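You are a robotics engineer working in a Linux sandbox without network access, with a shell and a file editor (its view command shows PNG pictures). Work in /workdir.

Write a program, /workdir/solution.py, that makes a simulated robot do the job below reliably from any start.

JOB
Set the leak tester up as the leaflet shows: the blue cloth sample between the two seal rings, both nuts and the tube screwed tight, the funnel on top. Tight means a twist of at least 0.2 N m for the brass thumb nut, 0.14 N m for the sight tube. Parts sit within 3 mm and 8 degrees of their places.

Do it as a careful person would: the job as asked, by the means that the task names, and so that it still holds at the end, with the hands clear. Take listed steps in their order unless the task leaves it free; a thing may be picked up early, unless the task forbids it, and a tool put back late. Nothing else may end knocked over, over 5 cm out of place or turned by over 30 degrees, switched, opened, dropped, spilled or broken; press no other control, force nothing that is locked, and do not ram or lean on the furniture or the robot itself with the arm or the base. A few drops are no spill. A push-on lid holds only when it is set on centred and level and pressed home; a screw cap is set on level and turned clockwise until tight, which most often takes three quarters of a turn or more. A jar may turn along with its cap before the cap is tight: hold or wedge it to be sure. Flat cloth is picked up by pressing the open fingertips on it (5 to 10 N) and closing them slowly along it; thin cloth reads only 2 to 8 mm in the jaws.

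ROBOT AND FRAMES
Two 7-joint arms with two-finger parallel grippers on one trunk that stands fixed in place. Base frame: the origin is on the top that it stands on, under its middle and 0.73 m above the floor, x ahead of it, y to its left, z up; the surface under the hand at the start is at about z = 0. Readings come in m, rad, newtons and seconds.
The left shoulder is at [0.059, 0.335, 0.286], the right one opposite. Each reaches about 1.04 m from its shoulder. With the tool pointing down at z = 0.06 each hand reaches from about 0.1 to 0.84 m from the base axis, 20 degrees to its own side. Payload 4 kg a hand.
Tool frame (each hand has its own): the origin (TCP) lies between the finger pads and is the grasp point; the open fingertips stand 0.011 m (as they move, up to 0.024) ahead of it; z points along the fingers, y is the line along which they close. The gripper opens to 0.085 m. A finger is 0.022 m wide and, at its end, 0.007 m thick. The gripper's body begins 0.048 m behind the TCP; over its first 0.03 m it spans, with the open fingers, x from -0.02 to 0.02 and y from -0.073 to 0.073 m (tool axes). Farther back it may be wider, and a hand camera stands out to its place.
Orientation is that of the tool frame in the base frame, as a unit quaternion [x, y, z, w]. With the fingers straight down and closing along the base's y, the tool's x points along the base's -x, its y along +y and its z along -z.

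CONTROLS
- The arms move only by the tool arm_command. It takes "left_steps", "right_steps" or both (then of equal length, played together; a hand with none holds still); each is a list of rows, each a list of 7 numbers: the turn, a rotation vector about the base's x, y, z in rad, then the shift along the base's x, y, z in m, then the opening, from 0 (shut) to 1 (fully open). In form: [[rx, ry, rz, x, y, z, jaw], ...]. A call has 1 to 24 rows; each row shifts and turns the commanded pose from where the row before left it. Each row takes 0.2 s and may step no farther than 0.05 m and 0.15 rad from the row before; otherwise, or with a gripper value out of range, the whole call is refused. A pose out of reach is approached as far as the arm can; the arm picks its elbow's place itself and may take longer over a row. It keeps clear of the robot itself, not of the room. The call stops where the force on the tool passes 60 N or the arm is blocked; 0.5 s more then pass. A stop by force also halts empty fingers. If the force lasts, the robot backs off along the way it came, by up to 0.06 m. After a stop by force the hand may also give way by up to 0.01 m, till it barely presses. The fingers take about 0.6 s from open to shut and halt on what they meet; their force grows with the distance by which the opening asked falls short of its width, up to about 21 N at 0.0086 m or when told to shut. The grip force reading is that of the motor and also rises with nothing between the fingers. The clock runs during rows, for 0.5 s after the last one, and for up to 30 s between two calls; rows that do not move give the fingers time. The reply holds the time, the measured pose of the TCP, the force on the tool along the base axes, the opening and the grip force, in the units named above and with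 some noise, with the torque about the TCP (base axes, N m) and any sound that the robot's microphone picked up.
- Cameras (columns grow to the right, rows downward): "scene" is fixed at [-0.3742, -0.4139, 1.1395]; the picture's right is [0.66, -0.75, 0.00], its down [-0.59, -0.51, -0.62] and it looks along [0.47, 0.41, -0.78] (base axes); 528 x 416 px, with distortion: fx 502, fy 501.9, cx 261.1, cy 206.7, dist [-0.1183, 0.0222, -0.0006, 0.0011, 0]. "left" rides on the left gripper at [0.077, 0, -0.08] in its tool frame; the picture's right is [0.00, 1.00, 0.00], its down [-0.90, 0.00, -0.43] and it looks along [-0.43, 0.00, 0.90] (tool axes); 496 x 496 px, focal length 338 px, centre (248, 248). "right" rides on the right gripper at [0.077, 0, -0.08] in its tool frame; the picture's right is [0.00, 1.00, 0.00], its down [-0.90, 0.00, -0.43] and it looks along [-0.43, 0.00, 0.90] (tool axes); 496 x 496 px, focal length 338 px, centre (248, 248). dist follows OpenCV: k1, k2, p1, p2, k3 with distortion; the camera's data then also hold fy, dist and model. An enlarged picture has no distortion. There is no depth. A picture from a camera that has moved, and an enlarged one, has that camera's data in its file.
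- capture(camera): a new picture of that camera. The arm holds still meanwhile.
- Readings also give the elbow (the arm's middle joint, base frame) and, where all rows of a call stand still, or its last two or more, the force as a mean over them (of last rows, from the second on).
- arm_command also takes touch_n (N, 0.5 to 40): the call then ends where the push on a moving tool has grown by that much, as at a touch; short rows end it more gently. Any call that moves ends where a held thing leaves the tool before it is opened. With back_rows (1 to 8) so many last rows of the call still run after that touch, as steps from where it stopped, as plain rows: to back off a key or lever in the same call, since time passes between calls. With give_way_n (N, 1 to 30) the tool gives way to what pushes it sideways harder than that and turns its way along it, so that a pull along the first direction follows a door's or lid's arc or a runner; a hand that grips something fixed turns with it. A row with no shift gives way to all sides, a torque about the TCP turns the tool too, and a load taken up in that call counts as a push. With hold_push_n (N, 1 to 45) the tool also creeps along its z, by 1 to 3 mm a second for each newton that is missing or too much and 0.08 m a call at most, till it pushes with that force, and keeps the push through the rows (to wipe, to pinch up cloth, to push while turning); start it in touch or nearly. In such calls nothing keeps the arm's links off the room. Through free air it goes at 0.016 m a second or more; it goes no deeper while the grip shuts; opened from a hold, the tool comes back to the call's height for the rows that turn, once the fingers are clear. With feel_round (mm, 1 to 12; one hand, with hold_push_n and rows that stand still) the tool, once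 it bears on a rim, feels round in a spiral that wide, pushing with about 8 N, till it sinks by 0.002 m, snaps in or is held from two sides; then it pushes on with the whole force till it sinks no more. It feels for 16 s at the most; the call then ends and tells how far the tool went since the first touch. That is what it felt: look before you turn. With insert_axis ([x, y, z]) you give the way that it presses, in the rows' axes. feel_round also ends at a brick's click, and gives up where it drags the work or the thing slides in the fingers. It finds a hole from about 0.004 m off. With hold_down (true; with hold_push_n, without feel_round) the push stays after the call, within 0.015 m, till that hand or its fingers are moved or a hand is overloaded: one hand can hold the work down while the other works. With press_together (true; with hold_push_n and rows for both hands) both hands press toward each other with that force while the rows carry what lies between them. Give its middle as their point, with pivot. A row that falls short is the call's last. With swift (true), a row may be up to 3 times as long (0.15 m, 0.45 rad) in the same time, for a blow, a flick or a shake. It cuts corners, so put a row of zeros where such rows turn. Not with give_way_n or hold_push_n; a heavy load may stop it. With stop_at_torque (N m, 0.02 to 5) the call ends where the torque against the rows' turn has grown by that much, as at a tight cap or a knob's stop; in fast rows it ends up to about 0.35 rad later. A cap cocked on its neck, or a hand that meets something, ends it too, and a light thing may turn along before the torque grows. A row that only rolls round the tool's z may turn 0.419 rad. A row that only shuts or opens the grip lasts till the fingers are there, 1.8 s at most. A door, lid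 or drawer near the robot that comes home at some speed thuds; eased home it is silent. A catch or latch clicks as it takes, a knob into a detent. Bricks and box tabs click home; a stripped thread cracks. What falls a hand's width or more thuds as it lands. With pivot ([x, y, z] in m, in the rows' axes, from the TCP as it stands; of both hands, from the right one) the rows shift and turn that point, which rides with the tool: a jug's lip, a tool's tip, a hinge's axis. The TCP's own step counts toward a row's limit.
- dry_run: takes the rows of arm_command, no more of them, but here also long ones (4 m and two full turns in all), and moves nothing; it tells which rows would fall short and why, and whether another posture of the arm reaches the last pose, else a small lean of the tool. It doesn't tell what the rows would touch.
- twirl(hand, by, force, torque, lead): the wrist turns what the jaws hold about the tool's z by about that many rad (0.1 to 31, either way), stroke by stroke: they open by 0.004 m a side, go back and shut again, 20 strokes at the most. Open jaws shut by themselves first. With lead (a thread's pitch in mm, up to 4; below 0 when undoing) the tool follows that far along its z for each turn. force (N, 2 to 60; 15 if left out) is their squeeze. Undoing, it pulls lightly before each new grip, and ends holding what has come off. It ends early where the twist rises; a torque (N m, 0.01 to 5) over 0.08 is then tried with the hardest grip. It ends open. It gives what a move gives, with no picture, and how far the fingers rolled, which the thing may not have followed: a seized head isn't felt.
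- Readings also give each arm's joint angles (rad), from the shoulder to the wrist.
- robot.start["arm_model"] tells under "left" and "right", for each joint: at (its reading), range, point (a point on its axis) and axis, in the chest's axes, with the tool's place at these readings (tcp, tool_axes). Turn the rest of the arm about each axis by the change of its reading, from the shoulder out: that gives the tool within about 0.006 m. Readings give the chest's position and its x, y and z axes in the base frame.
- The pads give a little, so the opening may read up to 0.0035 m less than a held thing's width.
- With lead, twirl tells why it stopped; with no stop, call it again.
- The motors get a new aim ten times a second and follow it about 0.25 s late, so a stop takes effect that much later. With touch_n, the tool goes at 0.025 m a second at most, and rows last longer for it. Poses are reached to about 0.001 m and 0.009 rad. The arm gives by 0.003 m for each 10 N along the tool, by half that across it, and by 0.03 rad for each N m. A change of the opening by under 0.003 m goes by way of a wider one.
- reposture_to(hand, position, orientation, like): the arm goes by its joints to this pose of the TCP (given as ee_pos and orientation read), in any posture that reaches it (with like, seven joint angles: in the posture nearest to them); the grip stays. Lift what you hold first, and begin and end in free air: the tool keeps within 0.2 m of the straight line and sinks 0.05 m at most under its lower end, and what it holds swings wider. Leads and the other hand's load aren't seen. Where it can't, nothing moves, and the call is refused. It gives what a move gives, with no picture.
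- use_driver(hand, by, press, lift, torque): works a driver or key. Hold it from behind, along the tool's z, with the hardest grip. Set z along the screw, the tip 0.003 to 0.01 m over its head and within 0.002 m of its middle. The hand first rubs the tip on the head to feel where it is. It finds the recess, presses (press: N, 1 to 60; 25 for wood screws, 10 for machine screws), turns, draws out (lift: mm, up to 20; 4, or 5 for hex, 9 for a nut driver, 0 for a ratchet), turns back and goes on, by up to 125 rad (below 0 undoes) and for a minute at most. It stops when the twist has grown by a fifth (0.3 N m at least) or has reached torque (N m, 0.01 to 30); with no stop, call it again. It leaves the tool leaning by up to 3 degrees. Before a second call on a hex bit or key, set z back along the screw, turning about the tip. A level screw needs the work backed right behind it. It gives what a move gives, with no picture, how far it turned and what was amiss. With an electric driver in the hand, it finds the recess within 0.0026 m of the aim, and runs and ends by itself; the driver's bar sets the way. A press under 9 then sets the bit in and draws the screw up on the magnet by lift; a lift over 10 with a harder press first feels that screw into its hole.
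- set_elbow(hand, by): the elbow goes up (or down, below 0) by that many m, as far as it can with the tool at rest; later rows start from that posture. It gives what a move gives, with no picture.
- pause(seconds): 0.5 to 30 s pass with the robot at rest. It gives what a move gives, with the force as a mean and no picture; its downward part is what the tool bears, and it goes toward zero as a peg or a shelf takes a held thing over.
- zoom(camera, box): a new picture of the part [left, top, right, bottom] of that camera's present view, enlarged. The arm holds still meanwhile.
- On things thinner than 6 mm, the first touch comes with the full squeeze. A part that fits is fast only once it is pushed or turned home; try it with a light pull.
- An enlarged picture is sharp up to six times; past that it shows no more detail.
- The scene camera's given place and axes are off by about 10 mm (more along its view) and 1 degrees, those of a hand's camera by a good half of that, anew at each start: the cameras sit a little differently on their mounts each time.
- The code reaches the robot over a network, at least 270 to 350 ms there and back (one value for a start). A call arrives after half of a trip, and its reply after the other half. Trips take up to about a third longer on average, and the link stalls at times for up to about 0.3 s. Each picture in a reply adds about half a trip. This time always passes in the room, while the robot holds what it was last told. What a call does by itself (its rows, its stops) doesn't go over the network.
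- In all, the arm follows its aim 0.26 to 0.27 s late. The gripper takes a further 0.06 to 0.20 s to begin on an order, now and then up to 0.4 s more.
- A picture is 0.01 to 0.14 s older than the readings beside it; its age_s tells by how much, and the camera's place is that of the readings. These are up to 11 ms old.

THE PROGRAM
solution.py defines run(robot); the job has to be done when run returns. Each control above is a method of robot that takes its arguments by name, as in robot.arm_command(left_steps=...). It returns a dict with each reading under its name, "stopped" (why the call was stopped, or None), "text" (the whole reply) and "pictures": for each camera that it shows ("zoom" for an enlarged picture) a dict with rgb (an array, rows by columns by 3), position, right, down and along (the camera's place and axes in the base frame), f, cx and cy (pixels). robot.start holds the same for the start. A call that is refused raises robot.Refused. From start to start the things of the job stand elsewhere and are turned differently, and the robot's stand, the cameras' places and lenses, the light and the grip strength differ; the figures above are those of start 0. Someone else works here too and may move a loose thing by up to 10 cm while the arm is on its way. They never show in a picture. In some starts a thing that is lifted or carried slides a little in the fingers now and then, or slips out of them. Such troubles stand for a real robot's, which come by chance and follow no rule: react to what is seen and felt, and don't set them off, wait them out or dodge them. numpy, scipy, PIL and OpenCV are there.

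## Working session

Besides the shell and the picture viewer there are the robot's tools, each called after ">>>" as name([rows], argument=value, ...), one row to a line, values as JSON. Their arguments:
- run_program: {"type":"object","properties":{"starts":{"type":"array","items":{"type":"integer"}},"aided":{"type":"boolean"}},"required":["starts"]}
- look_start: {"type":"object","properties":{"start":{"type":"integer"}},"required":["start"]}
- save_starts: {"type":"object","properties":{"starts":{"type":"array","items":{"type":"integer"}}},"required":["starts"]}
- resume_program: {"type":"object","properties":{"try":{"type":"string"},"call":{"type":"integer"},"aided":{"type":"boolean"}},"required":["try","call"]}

Start 0 reads:
clock: 0.0
left_ee_pos: [0.4336, 0.153, 0.3485]
left_orientation: [0.0, 1.0, 0.0, 0.0]
left_contact_force: [-0.7, -0.4, -0.7]
left_moment: [0.04, 0.01, -0.03]
left_finger_gap: 0.0853
left_finger_force: 0.1
left_joint angles: [-0.145, 0.347, -0.843, 1.422, 0.258, 1.485, 2.45]
left_elbow: [0.1954, 0.3578, 0.6825]
right_ee_pos: [0.4341, -0.1518, 0.3233]
right_orientation: [0.0, 1.0, 0.0, 0.0]
right_contact_force: [-0.5, 0.7, 0.8]
right_moment: [0.0, -0.02, -0.01]
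right_finger_gap: 0.0852
right_finger_force: 0.0
right_joint angles: [-0.077, 0.335, -0.728, 1.491, 0.223, 1.4, 2.48]
right_elbow: [0.193, -0.3481, 0.6857]
chest position: [0.0001, 0.0, 0.2858]
chest axes: [[1.0, 0.0, 0.0], [0.0, 1.0, 0.0], [0.0, 0.0, 1.0]]
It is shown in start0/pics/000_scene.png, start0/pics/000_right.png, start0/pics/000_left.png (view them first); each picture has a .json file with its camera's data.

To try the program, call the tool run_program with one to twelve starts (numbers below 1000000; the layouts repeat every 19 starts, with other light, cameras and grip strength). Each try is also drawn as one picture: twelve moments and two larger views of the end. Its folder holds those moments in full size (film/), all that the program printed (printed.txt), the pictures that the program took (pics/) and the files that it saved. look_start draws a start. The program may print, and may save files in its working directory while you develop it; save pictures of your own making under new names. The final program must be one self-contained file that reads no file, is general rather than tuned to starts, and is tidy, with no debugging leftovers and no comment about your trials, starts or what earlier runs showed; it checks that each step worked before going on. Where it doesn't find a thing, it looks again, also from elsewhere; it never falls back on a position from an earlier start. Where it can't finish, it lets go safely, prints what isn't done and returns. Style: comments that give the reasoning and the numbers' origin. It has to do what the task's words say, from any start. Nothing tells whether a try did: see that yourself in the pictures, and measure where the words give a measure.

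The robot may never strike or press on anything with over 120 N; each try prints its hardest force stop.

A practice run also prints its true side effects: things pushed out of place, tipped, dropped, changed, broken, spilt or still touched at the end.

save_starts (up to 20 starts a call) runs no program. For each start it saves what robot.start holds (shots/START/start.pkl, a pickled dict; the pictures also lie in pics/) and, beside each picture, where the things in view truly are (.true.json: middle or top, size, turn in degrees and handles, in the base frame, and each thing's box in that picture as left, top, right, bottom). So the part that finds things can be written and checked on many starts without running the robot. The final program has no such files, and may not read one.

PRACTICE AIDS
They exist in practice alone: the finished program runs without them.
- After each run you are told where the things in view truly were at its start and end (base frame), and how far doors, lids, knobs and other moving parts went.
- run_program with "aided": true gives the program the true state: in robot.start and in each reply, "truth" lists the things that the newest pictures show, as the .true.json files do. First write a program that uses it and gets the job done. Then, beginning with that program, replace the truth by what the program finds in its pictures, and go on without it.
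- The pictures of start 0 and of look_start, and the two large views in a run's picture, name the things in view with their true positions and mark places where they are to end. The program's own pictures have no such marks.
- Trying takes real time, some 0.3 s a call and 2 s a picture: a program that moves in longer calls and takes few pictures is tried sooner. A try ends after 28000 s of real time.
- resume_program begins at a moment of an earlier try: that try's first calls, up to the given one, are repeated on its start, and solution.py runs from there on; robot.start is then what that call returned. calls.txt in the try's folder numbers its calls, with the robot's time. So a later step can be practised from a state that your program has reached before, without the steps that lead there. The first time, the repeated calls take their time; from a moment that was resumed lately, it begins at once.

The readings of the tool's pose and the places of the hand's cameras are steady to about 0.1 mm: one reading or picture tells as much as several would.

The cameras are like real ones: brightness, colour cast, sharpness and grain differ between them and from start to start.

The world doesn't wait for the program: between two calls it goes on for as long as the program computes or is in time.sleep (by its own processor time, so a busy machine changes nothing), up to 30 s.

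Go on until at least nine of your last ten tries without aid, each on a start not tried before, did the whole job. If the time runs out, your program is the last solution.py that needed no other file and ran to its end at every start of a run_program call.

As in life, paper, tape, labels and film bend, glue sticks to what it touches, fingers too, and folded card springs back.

```bash
cd /workdir; ls -laR . | head -50; cat start0/pics/*.json; nproc; python3 --version
```

```text
.:
total 16
drwxr-xr-x  4 agent agent 4096 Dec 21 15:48 .
drwxr-xr-x 22 root  root  4096 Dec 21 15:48 ..
drwxr-xr-x  2 agent agent 4096 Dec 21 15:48 pics
drwxr-xr-x  3 agent agent 4096 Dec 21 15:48 start0

./pics:
total 8
drwxr-xr-x 2 agent agent 4096 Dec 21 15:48 .
drwxr-xr-x 4 agent agent 4096 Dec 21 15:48 ..

./start0:
total 12
drwxr-xr-x 3 agent agent 4096 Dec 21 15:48 .
drwxr-xr-x 4 agent agent 4096 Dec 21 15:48 ..
drwxr-xr-x 2 agent agent 4096 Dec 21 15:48 pics

./start0/pics:
total 948
drwxr-xr-x 2 agent agent   4096 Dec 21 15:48 .
drwxr-xr-x 3 agent agent   4096 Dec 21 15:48 ..
-rw-r--r-- 1 agent agent    196 Jan  1  1970 000_left.json
-rw-r--r-- 1 agent agent 336459 Jan  1  1970 000_left.png
-rw-r--r-- 1 agent agent    198 Jan  1  1970 000_right.json
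-rw-r--r-- 1 agent agent 289581 Jan  1  1970 000_right.png
-rw-r--r-- 1 agent agent    278 Jan  1  1970 000_scene.json
-rw-r--r-- 1 agent agent 316136 Jan  1  1970 000_scene.png
{"position": [0.3573, 0.1538, 0.4281], "right": [-0.001, 1.0, -0.0019], "down": [0.9024, 0.0017, 0.4308], "along": [0.4308, -0.0012, -0.9024], "f": 337.7, "cx": 248.0, "cy": 248.0, "age_s": 0.045}{"position": [0.3576, -0.1508, 0.4033], "right": [-0.0009, 1.0, -0.0012], "down": [0.9023, 0.0013, 0.4312], "along": [0.4312, -0.0007, -0.9023], "f": 337.7, "cx": 248.0, "cy": 248.0, "age_s": 0.044}{"position": [-0.3742, -0.4139, 1.1395], "right": [0.6561, -0.7547, 0.0], "down": [-0.5899, -0.5129, -0.6237], "along": [0.4707, 0.4092, -0.7817], "f": 502.0, "cx": 261.1, "cy": 206.7, "fy": 501.9, "dist": [-0.1183, 0.0222, -0.0006, 0.0011, 0], "model": "radial", "age_s": 0.02}2
Python 3.13.15
```

View /workdir/start0/pics/000_scene.png

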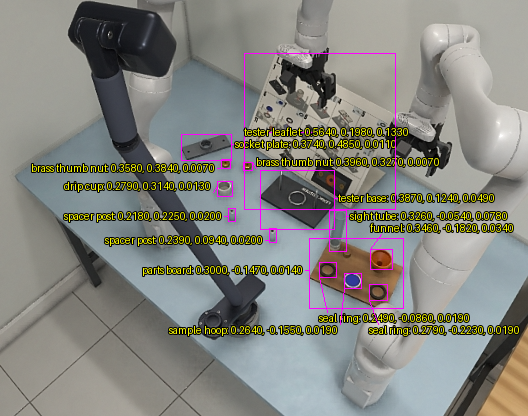

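View /workdir/start0/pics/000_right.png

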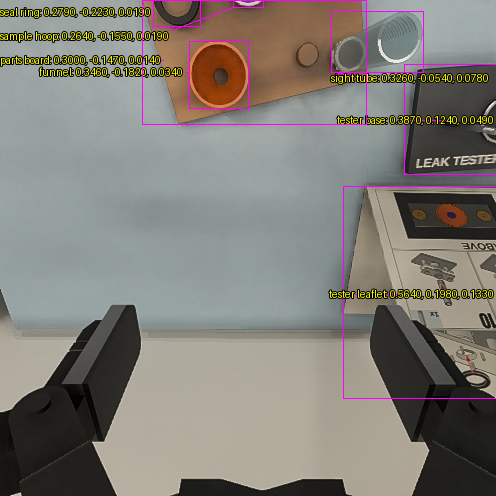

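View /workdir/start0/pics/000_left.png

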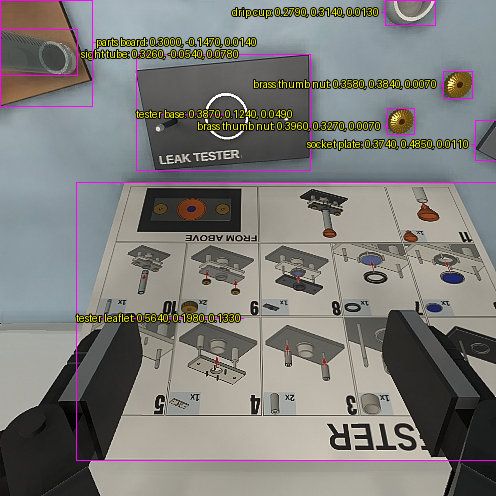

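>>> save_starts(starts=[0,1,2,3,4,5,6,7,8,9,10,11,12,13,14,15,16,17,18])

```text
shots/0: start.pkl, pics/000_scene.true.json, pics/000_right.true.json, pics/000_left.true.json
shots/1: start.pkl, pics/000_scene.true.json, pics/000_right.true.json, pics/000_left.true.json
shots/2: start.pkl, pics/000_scene.true.json, pics/000_right.true.json, pics/000_left.true.json
shots/3: start.pkl, pics/000_scene.true.json, pics/000_right.true.json, pics/000_left.true.json
shots/4: start.pkl, pics/000_scene.true.json, pics/000_right.true.json, pics/000_left.true.json
shots/5: start.pkl, pics/000_scene.true.json, pics/000_right.true.json, pics/000_left.true.json
shots/6: start.pkl, pics/000_scene.true.json, pics/000_right.true.json, pics/000_left.true.json
shots/7: start.pkl, pics/000_scene.true.json, pics/000_right.true.json, pics/000_left.true.json
shots/8: start.pkl, pics/000_scene.true.json, pics/000_right.true.json, pics/000_left.true.json
shots/9: start.pkl, pics/000_scene.true.json, pics/000_right.true.json, pics/000_left.true.json
shots/10: start.pkl, pics/000_scene.true.json, pics/000_right.true.json, pics/000_left.true.json
shots/11: start.pkl, pics/000_scene.true.json, pics/000_right.true.json, pics/000_left.true.json
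shots/12: start.pkl, pics/000_scene.true.json, pics/000_right.true.json, pics/000_left.true.json
shots/13: start.pkl, pics/000_scene.true.json, pics/000_right.true.json, pics/000_left.true.json
shots/14: start.pkl, pics/000_scene.true.json, pics/000_right.true.json, pics/000_left.true.json
shots/15: start.pkl, pics/000_scene.true.json, pics/000_right.true.json, pics/000_left.true.json
shots/16: start.pkl, pics/000_scene.true.json, pics/000_right.true.json, pics/000_left.true.json
shots/17: start.pkl, pics/000_scene.true.json, pics/000_right.true.json, pics/000_left.true.json
shots/18: start.pkl, pics/000_scene.true.json, pics/000_right.true.json, pics/000_left.true.json
```

```bash
cd /workdir; cat > solution.py <<'EOF'
def run(robot):
    print(robot.start.keys())
    print(robot.start['text'])
    print(robot.start.get('arm_model'))
    for t in robot.start.get('truth', []): print(t)
    for box in [(120,180,310,330),(290,180,480,330),(120,300,310,450),(290,300,480,450)]:
        r = robot.zoom(camera='left', box=list(box))
    r = robot.zoom(camera='scene', box=[240,50,400,210])
    r = robot.zoom(camera='scene', box=[170,120,330,250])
    r = robot.zoom(camera='scene', box=[290,190,420,320])
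    print(r['text'])
    print({k:(v.shape if hasattr(v,'shape') else v) for k,v in r['pictures']['zoom'].items()})
EOF
```

```text
(no output)
```

>>> run_program(starts=[0], aided=true)

```text
start 0: the program ran to its end; ended at 3 s after 7 calls; force stops 0; side effects: none; picture: runs/002_start0/film.png
truly, at the start (base frame, m): tester base middle [0.387, 0.124, 0.049], turned 94.0 degrees; drip cup middle [0.279, 0.314, 0.013], turned 17.0 degrees; spacer post middle [0.239, 0.094, 0.02], turned -11.0 degrees; spacer post middle [0.218, 0.225, 0.02], turned 91.0 degrees; seal ring middle [0.249, -0.086, 0.019], turned -77.0 degrees; seal ring middle [0.279, -0.223, 0.019], turned -77.0 degrees; sample hoop middle [0.264, -0.155, 0.019], turned -77.0 degrees; socket plate middle [0.374, 0.485, 0.011], turned -25.0 degrees; funnel middle [0.346, -0.182, 0.034], turned -77.0 degrees; brass thumb nut middle [0.396, 0.327, 0.007], turned 36.0 degrees; brass thumb nut middle [0.358, 0.384, 0.007], turned -118.0 degrees; sight tube middle [0.326, -0.054, 0.078], turned -104.0 degrees; tester leaflet middle [0.564, 0.198, 0.133], turned -91.0 degrees; parts board middle [0.3, -0.147, 0.014], turned -77.0 degrees
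truly, at the end (base frame, m): tester base middle [0.387, 0.124, 0.049], turned 94.0 degrees; drip cup middle [0.279, 0.314, 0.013], turned 17.0 degrees; spacer post middle [0.239, 0.094, 0.02], turned -11.0 degrees; spacer post middle [0.218, 0.225, 0.02], turned 91.0 degrees; seal ring middle [0.249, -0.086, 0.019], turned -77.0 degrees; seal ring middle [0.279, -0.223, 0.019], turned -77.0 degrees; sample hoop middle [0.264, -0.155, 0.019], turned -77.0 degrees; socket plate middle [0.374, 0.485, 0.011], turned -25.0 degrees; funnel middle [0.346, -0.182, 0.034], turned -77.0 degrees; brass thumb nut middle [0.396, 0.327, 0.007], turned 36.0 degrees; brass thumb nut middle [0.358, 0.384, 0.007], turned -118.0 degrees; sight tube middle [0.326, -0.054, 0.078], turned -104.0 degrees; tester leaflet middle [0.564, 0.198, 0.133], turned -91.0 degrees; parts board middle [0.3, -0.147, 0.014], turned -77.0 degrees
], [0.0774, 0.997, 0.0], [-0.3275, 0.0254, -0.9445], [-0.5692, 0.7926, 0.2187], [-0.7778, -0.6053, 0.1692], [-0.6141, 0.7892, 0.0001], [-0.0002, -0.0002, 1.0]], 'slides': [False, False, False, False, False, False, False], 'tcp': [0.434, -0.1517, 0.0375], 'tool_axes': [[-1.0, -0.0003, -0.0002], [-0.0003, 1.0, 0.0002], [0.0002, 0.0002, -1.0]]}}
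{'name': 'tester base', 'centre': [0.387, 0.124, 0.049], 'size': [0.19, 0.11, 0.098], 'yaw': 94.0, 'tilt': 0, 'foot_top_z': [0.0, 0.098]}
{'name': 'drip cup', 'centre': [0.279, 0.314, 0.013], 'size': [0.041, 0.04, 0.026], 'yaw': 17.0, 'tilt': 0, 'foot_top_z': [0.0, 0.026]}
{'name': 'spacer post', 'centre': [0.239, 0.094, 0.02], 'size': [0.018, 0.018, 0.04], 'yaw': -11.0, 'tilt': 0, 'foot_top_z': [0.0, 0.04]}
{'name': 'spacer post', 'centre': [0.218, 0.225, 0.02], 'size': [0.018, 0.018, 0.04], 'yaw': 91.0, 'tilt': 0, 'foot_top_z': [0.0, 0.04]}
{'name': 'seal ring', 'centre': [0.249, -0.086, 0.019], 'size': [0.044, 0.044, 0.005], 'yaw': -77.0, 'tilt': 0, 'foot_top_z': [0.016, 0.021]}
{'name': 'seal ring', 'centre': [0.279, -0.223, 0.019], 'size': [0.044, 0.044, 0.005], 'yaw': -77.0, 'tilt': 0, 'foot_top_z': [0.016, 0.021]}
{'name': 'sample hoop', 'centre': [0.264, -0.155, 0.019], 'size': [0.044, 0.044, 0.005], 'yaw': -77.0, 'tilt': 0, 'foot_top_z': [0.016, 0.021]}
{'name': 'socket plate', 'centre': [0.374, 0.485, 0.011], 'size': [0.15, 0.056, 0.021], 'yaw': -25.0, 'tilt': 0, 'foot_top_z': [0.0, 0.021]}
{'name': 'funnel', 'centre': [0.346, -0.182, 0.034], 'size': [0.056, 0.056, 0.044], 'yaw': -77.0, 'tilt': 0, 'foot_top_z': [0.012, 0.056]}
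{'name': 'brass thumb nut', 'centre': [0.396, 0.327, 0.007], 'size': [0.027, 0.027, 0.014], 'yaw': 36.0, 'tilt': 0, 'foot_top_z': [0.0, 0.014]}
{'name': 'brass thumb nut', 'centre': [0.358, 0.384, 0.007], 'size': [0.027, 0.027, 0.014], 'yaw': -118.0, 'tilt': 0, 'foot_top_z': [0.0, 0.014]}
{'name': 'sight tube', 'centre': [0.326, -0.054, 0.078], 'size': [0.03, 0.03, 0.14], 'yaw': -104.0, 'tilt': 0, 'foot_top_z': [0.008, 0.148]}
{'name': 'tester leaflet', 'centre': [0.564, 0.198, 0.133], 'size': [0.42, 0.193, 0.265], 'yaw': -91.0, 'tilt': 0, 'foot_top_z': [0.0, 0.265]}
{'name': 'parts board', 'centre': [0.3, -0.147, 0.014], 'size': [0.21, 0.145, 0.028], 'yaw': -77.0, 'tilt': 0, 'foot_top_z': [0.0, 0.028]}
3.16 times; it has an f, cx and cy of its own
{'position': (3,), 'right': (3,), 'down': (3,), 'along': (3,), 'f': 1588.7, 'cx': -37.5, 'cy': 53.3, 'age_s': 0.036, 'rgb': (419, 528, 3)}
```

```bash
cd /workdir; ls -R runs/002_start0; cat runs/002_start0/printed.txt | head -c 6000; cat shots/0/pics/000_scene.true.json | head -c 3000
```

```text
runs/002_start0:
calls.txt
film
film.png
pics
printed.txt
solution.py

runs/002_start0/film:
00_0s.png
01_0s.png
02_0s.png
03_0s.png
04_0s.png
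05_0s.png
06_3s.png
07_3s.png
08_3s.png
09_3s.png
10_3s.png
11_3s.png

runs/002_start0/pics:
000_left.json
000_left.png
000_right.json
000_right.png
000_scene.json
000_scene.png
001_zoom.json
001_zoom.png
002_zoom.json
002_zoom.png
003_zoom.json
003_zoom.png
004_zoom.json
004_zoom.png
005_zoom.json
005_zoom.png
006_zoom.json
006_zoom.png
007_zoom.json
007_zoom.png
dict_keys(['stopped', 'text', 'clock', 'left_ee_pos', 'left_orientation', 'left_contact_force', 'left_moment', 'left_finger_gap', 'left_finger_force', 'left_joint angles', 'left_elbow', 'right_ee_pos', 'right_orientation', 'right_contact_force', 'right_moment', 'right_finger_gap', 'right_finger_force', 'right_joint angles', 'right_elbow', 'chest position', 'chest axes', 'truth', 'pictures', 'arm_model'])
clock: 0.0
left_ee_pos: [0.4336, 0.153, 0.3485]
left_orientation: [0.0, 1.0, 0.0, 0.0]
left_contact_force: [-0.7, -0.4, -0.7]
left_moment: [0.04, 0.01, -0.03]
left_finger_gap: 0.0853
left_finger_force: 0.1
left_joint angles: [-0.145, 0.347, -0.843, 1.422, 0.258, 1.485, 2.45]
left_elbow: [0.1954, 0.3578, 0.6825]
right_ee_pos: [0.4341, -0.1518, 0.3233]
right_orientation: [0.0, 1.0, 0.0, 0.0]
right_contact_force: [-0.5, 0.7, 0.8]
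right_moment: [0.0, -0.02, -0.01]
right_finger_gap: 0.0852
right_finger_force: 0.0
right_joint angles: [-0.077, 0.335, -0.728, 1.491, 0.223, 1.4, 2.48]
right_elbow: [0.193, -0.3481, 0.6857]
chest position: [0.0001, 0.0, 0.2858]
chest axes: [[1.0, 0.0, 0.0], [0.0, 1.0, 0.0], [0.0, 0.0, 1.0]]
{'left': {'at': [-0.14521, 0.34715, -0.84387, 1.42227, 0.25779, 1.48597, 2.45131], 'range': [[-3.05433, 3.05433], [-2.19911, 2.19911], [-3.05433, 3.05433], [0.03491, 2.53073], [-3.05433, 3.05433], [-2.04204, 2.04204], [-3.05433, 3.05433]], 'point': [[0.06, 0.33, -0.1283], [0.0592, 0.3353, 0.0], [0.1291, 0.352, 0.1979], [0.1962, 0.3575, 0.3973], [0.3525, 0.2204, 0.3813], [0.4338, 0.1531, 0.3723], [0.4337, 0.1529, 0.2049]], 'axis': [[0.0, 0.0, -1.0], [-0.1447, 0.9895, 0.0], [0.3367, 0.0492, 0.9403], [0.599, 0.7593, -0.2543], [0.7683, -0.6345, -0.0845], [0.6367, 0.7711, -0.0002], [0.0001, -0.0003, -1.0]], 'slides': [False, False, False, False, False, False, False], 'tcp': [0.4337, 0.1529, 0.0628], 'tool_axes': [[-1.0, -0.0001, -0.0001], [-0.0001, 1.0, -0.0003], [0.0001, -0.0003, -1.0]]}, 'right': {'at': [-0.07749, 0.33475, -0.7285, 1.49121, 0.22375, 1.40045, 2.48064], 'range': [[-3.05433, 3.05433], [-2.19911, 2.19911], [-3.05433, 3.05433], [0.03491, 2.53073], [-3.05433, 3.05433], [-2.04204, 2.04204], [-3.05433, 3.05433]], 'point': [[0.06, -0.33, -0.1283], [0.0596, -0.3354, 0.0], [0.128, -0.3471, 0.1987], [0.1933, -0.3474, 0.3988], [0.3518, -0.2161, 0.365], [0.434, -0.1519, 0.347], [0.434, -0.1517, 0.1796]], 'axis': [[0.0, 0.0, 1.0], [0.0774, 0.997, 0.0], [-0.3275, 0.0254, -0.9445], [-0.5692, 0.7926, 0.2187], [-0.7778, -0.6053, 0.1692], [-0.6141, 0.7892, 0.0001], [-0.0002, -0.0002, 1.0]], 'slides': [False, False, False, False, False, False, False], 'tcp': [0.434, -0.1517, 0.0375], 'tool_axes':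 [[-1.0, -0.0003, -0.0002], [-0.0003, 1.0, 0.0002], [0.0002, 0.0002, -1.0]]}}
{'name': 'tester base', 'centre': [0.387, 0.124, 0.049], 'size': [0.19, 0.11, 0.098], 'yaw': 94.0, 'tilt': 0, 'foot_top_z': [0.0, 0.098]}
{'name': 'drip cup', 'centre': [0.279, 0.314, 0.013], 'size': [0.041, 0.04, 0.026], 'yaw': 17.0, 'tilt': 0, 'foot_top_z': [0.0, 0.026]}
{'name': 'spacer post', 'centre': [0.239, 0.094, 0.02], 'size': [0.018, 0.018, 0.04], 'yaw': -11.0, 'tilt': 0, 'foot_top_z': [0.0, 0.04]}
{'name': 'spacer post', 'centre': [0.218, 0.225, 0.02], 'size': [0.018, 0.018, 0.04], 'yaw': 91.0, 'tilt': 0, 'foot_top_z': [0.0, 0.04]}
{'name': 'seal ring', 'centre': [0.249, -0.086, 0.019], 'size': [0.044, 0.044, 0.005], 'yaw': -77.0, 'tilt': 0, 'foot_top_z': [0.016, 0.021]}
{'name': 'seal ring', 'centre': [0.279, -0.223, 0.019], 'size': [0.044, 0.044, 0.005], 'yaw': -77.0, 'tilt': 0, 'foot_top_z': [0.016, 0.021]}
{'name': 'sample hoop', 'centre': [0.264, -0.155, 0.019], 'size': [0.044, 0.044, 0.005], 'yaw': -77.0, 'tilt': 0, 'foot_top_z': [0.016, 0.021]}
{'name': 'socket plate', 'centre': [0.374, 0.485, 0.011], 'size': [0.15, 0.056, 0.021], 'yaw': -25.0, 'tilt': 0, 'foot_top_z': [0.0, 0.021]}
{'name': 'funnel', 'centre': [0.346, -0.182, 0.034], 'size': [0.056, 0.056, 0.044], 'yaw': -77.0, 'tilt': 0, 'foot_top_z': [0.012, 0.056]}
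{'name': 'brass thumb nut', 'centre': [0.396, 0.327, 0.007], 'size': [0.027, 0.027, 0.014], 'yaw': 36.0, 'tilt': 0, 'foot_top_z': [0.0, 0.014]}
{'name': 'brass thumb nut', 'centre': [0.358, 0.384, 0.007], 'size': [0.027, 0.027, 0.014], 'yaw': -118.0, 'tilt': 0, 'foot_top_z': [0.0, 0.014]}
{'name': 'sight tube', 'centre': [0.326, -0.054, 0.078], 'size': [0.03, 0.03, 0.14], 'yaw': -104.0, 'tilt': 0, 'foot_top_z': [0.008, 0.148]}
{'name': 'tester leaflet', 'centre': [0.564, 0.198, 0.133], 'size': [0.42, 0.193, 0.265], 'yaw': -91.0, 'tilt': 0, 'foot_top_z': [0.0, 0.265]}
{'name': 'parts board', 'centre': [0.3, -0.147, 0.014], 'size': [0.21, 0.145, 0.028], 'yaw': -77.0, 'tilt': 0, 'foot_top_z': [0.0, 0.028]}
3.16 times; it has an f, cx and cy of its own
{'position': (3,), 'right': (3,), 'down': (3,), 'along': (3,), 'f': 1588.7, 'cx': -37.5, 'cy': 53.3, 'age_s': 0.036, 'rgb': (419, 528, 3)}
{"time_s": 0.0, "things": [{"name": "tester base", "centre": [0.387, 0.124, 0.049], "size": [0.19, 0.11, 0.098], "yaw": 94.0, "tilt": 0, "foot_top_z": [0.0, 0.098], "box": [260, 170, 334, 229]}, {"name": "drip cup", "centre": [0.279, 0.314, 0.013], "size": [0.041, 0.04, 0.026], "yaw": 17.0, "tilt": 0, "foot_top_z": [0.0, 0.026], "box": [217, 181, 232, 196]}, {"name": "spacer post", "centre": [0.239, 0.094, 0.02], "size": [0.018, 0.018, 0.04], "yaw": -11.0, "tilt": 0, "foot_top_z": [0.0, 0.04], "box": [269, 228, 276, 242]}, {"name": "spacer post", "centre": [0.218, 0.225, 0.02], "size": [0.018, 0.018, 0.04], "yaw": 91.0, "tilt": 0, "foot_top_z": [0.0, 0.04], "box": [228, 208, 235, 221]}, {"name": "seal ring", "centre": [0.249, -0.086, 0.019], "size": [0.044, 0.044, 0.005], "yaw": -77.0, "tilt": 0, "foot_top_z": [0.016, 0.021], "box": [319, 262, 336, 277]}, {"name": "seal ring", "centre": [0.279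, -0.223, 0.019], "size": [0.044, 0.044, 0.005], "yaw": -77.0, "tilt": 0, "foot_top_z": [0.016, 0.021], "box": [369, 284, 387, 300]}, {"name": "sample hoop", "centre": [0.264, -0.155, 0.019], "size": [0.044, 0.044, 0.005], "yaw": -77.0, "tilt": 0, "foot_top_z": [0.016, 0.021], "box": [344, 273, 361, 288]}, {"name": "socket plate", "centre": [0.374, 0.485, 0.011], "size": [0.15, 0.056, 0.021], "yaw": -25.0, "tilt": 0, "foot_top_z": [0.0, 0.021], "box": [181, 134, 231, 160]}, {"name": "funnel", "centre": [0.346, -0.182, 0.034], "size": [0.056, 0.056, 0.044], "yaw": -77.0, "tilt": 0, "foot_top_z": [0.012, 0.056], "box": [370, 249, 392, 269]}, {"name": "brass thumb nut", "centre": [0.396, 0.327, 0.007], "size": [0.027, 0.027, 0.014], "yaw": 36.0, "tilt": 0, "foot_top_z": [0.0, 0.014], "box": [243, 162, 252, 170]}, {"name": "brass thumb nut", "centre": [0.358, 0.384, 0.007], "size": [0.027, 0.027, 0.014], "yaw": -118.0, "tilt": 0, "foot_top_z": [0.0, 0.014], "box": [221, 159, 230, 168]}, {"name": "sight tube", "centre": [0.326, -0.054, 0.078], "size": [0.03, 0.03, 0.14], "yaw": -104.0, "tilt": 0, "foot_top_z": [0.008, 0.148], "box": [329, 210, 346, 251]}, {"name": "tester leaflet", "centre": [0.564, 0.198, 0.133], "size": [0.42, 0.193, 0.265], "yaw": -91.0, "tilt": 0, "foot_top_z": [0.0, 0.265], "box": [244, 53, 395, 209]}, {"name": "parts board", "centre": [0.3, -0.147, 0.014], "size": [0.21, 0.145, 0.028], "yaw": -77.0, "tilt": 0, "foot_top_z": [0.0, 0.028], "box": [309, 238, 403, 308]}]}
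```

```bash
cd /workdir; cat > sheet.py <<'EOF'
import sys
from PIL import Image
def sheet(files,out,cols=2,rot=0,scale=1):
    ims=[Image.open(f).convert('RGB').rotate(rot) for f in files]
    if scale!=1: ims=[i.resize((int(i.width*scale),int(i.height*scale)),Image.LANCZOS) for i in ims]
    w=max(i.width for i in ims);h=max(i.height for i in ims)
    rows=(len(ims)+cols-1)//cols
    S=Image.new('RGB',(w*cols,h*rows))
    for k,i in enumerate(ims): S.paste(i,((k%cols)*w,(k//cols)*h))
    S.save(out)
if __name__=='__main__':
    sheet(sys.argv[5:],sys.argv[1],int(sys.argv[2]),float(sys.argv[3]),float(sys.argv[4]))
EOF
mkdir -p v; P=runs/002_start0/pics; python3 sheet.py v/a.png 2 180 1.4 $P/004_zoom.png $P/003_zoom.png $P/002_zoom.png $P/001_zoom.png;  python3 sheet.py v/b.png 2 0 1.4 $P/005_zoom.png $P/006_zoom.png $P/007_zoom.png; python3 sheet.py v/c.png 4 0 0.9 $(for i in $(seq 1 18); do echo shots/$i/pics/000_scene.png; done)
```

```text
(no output)
```

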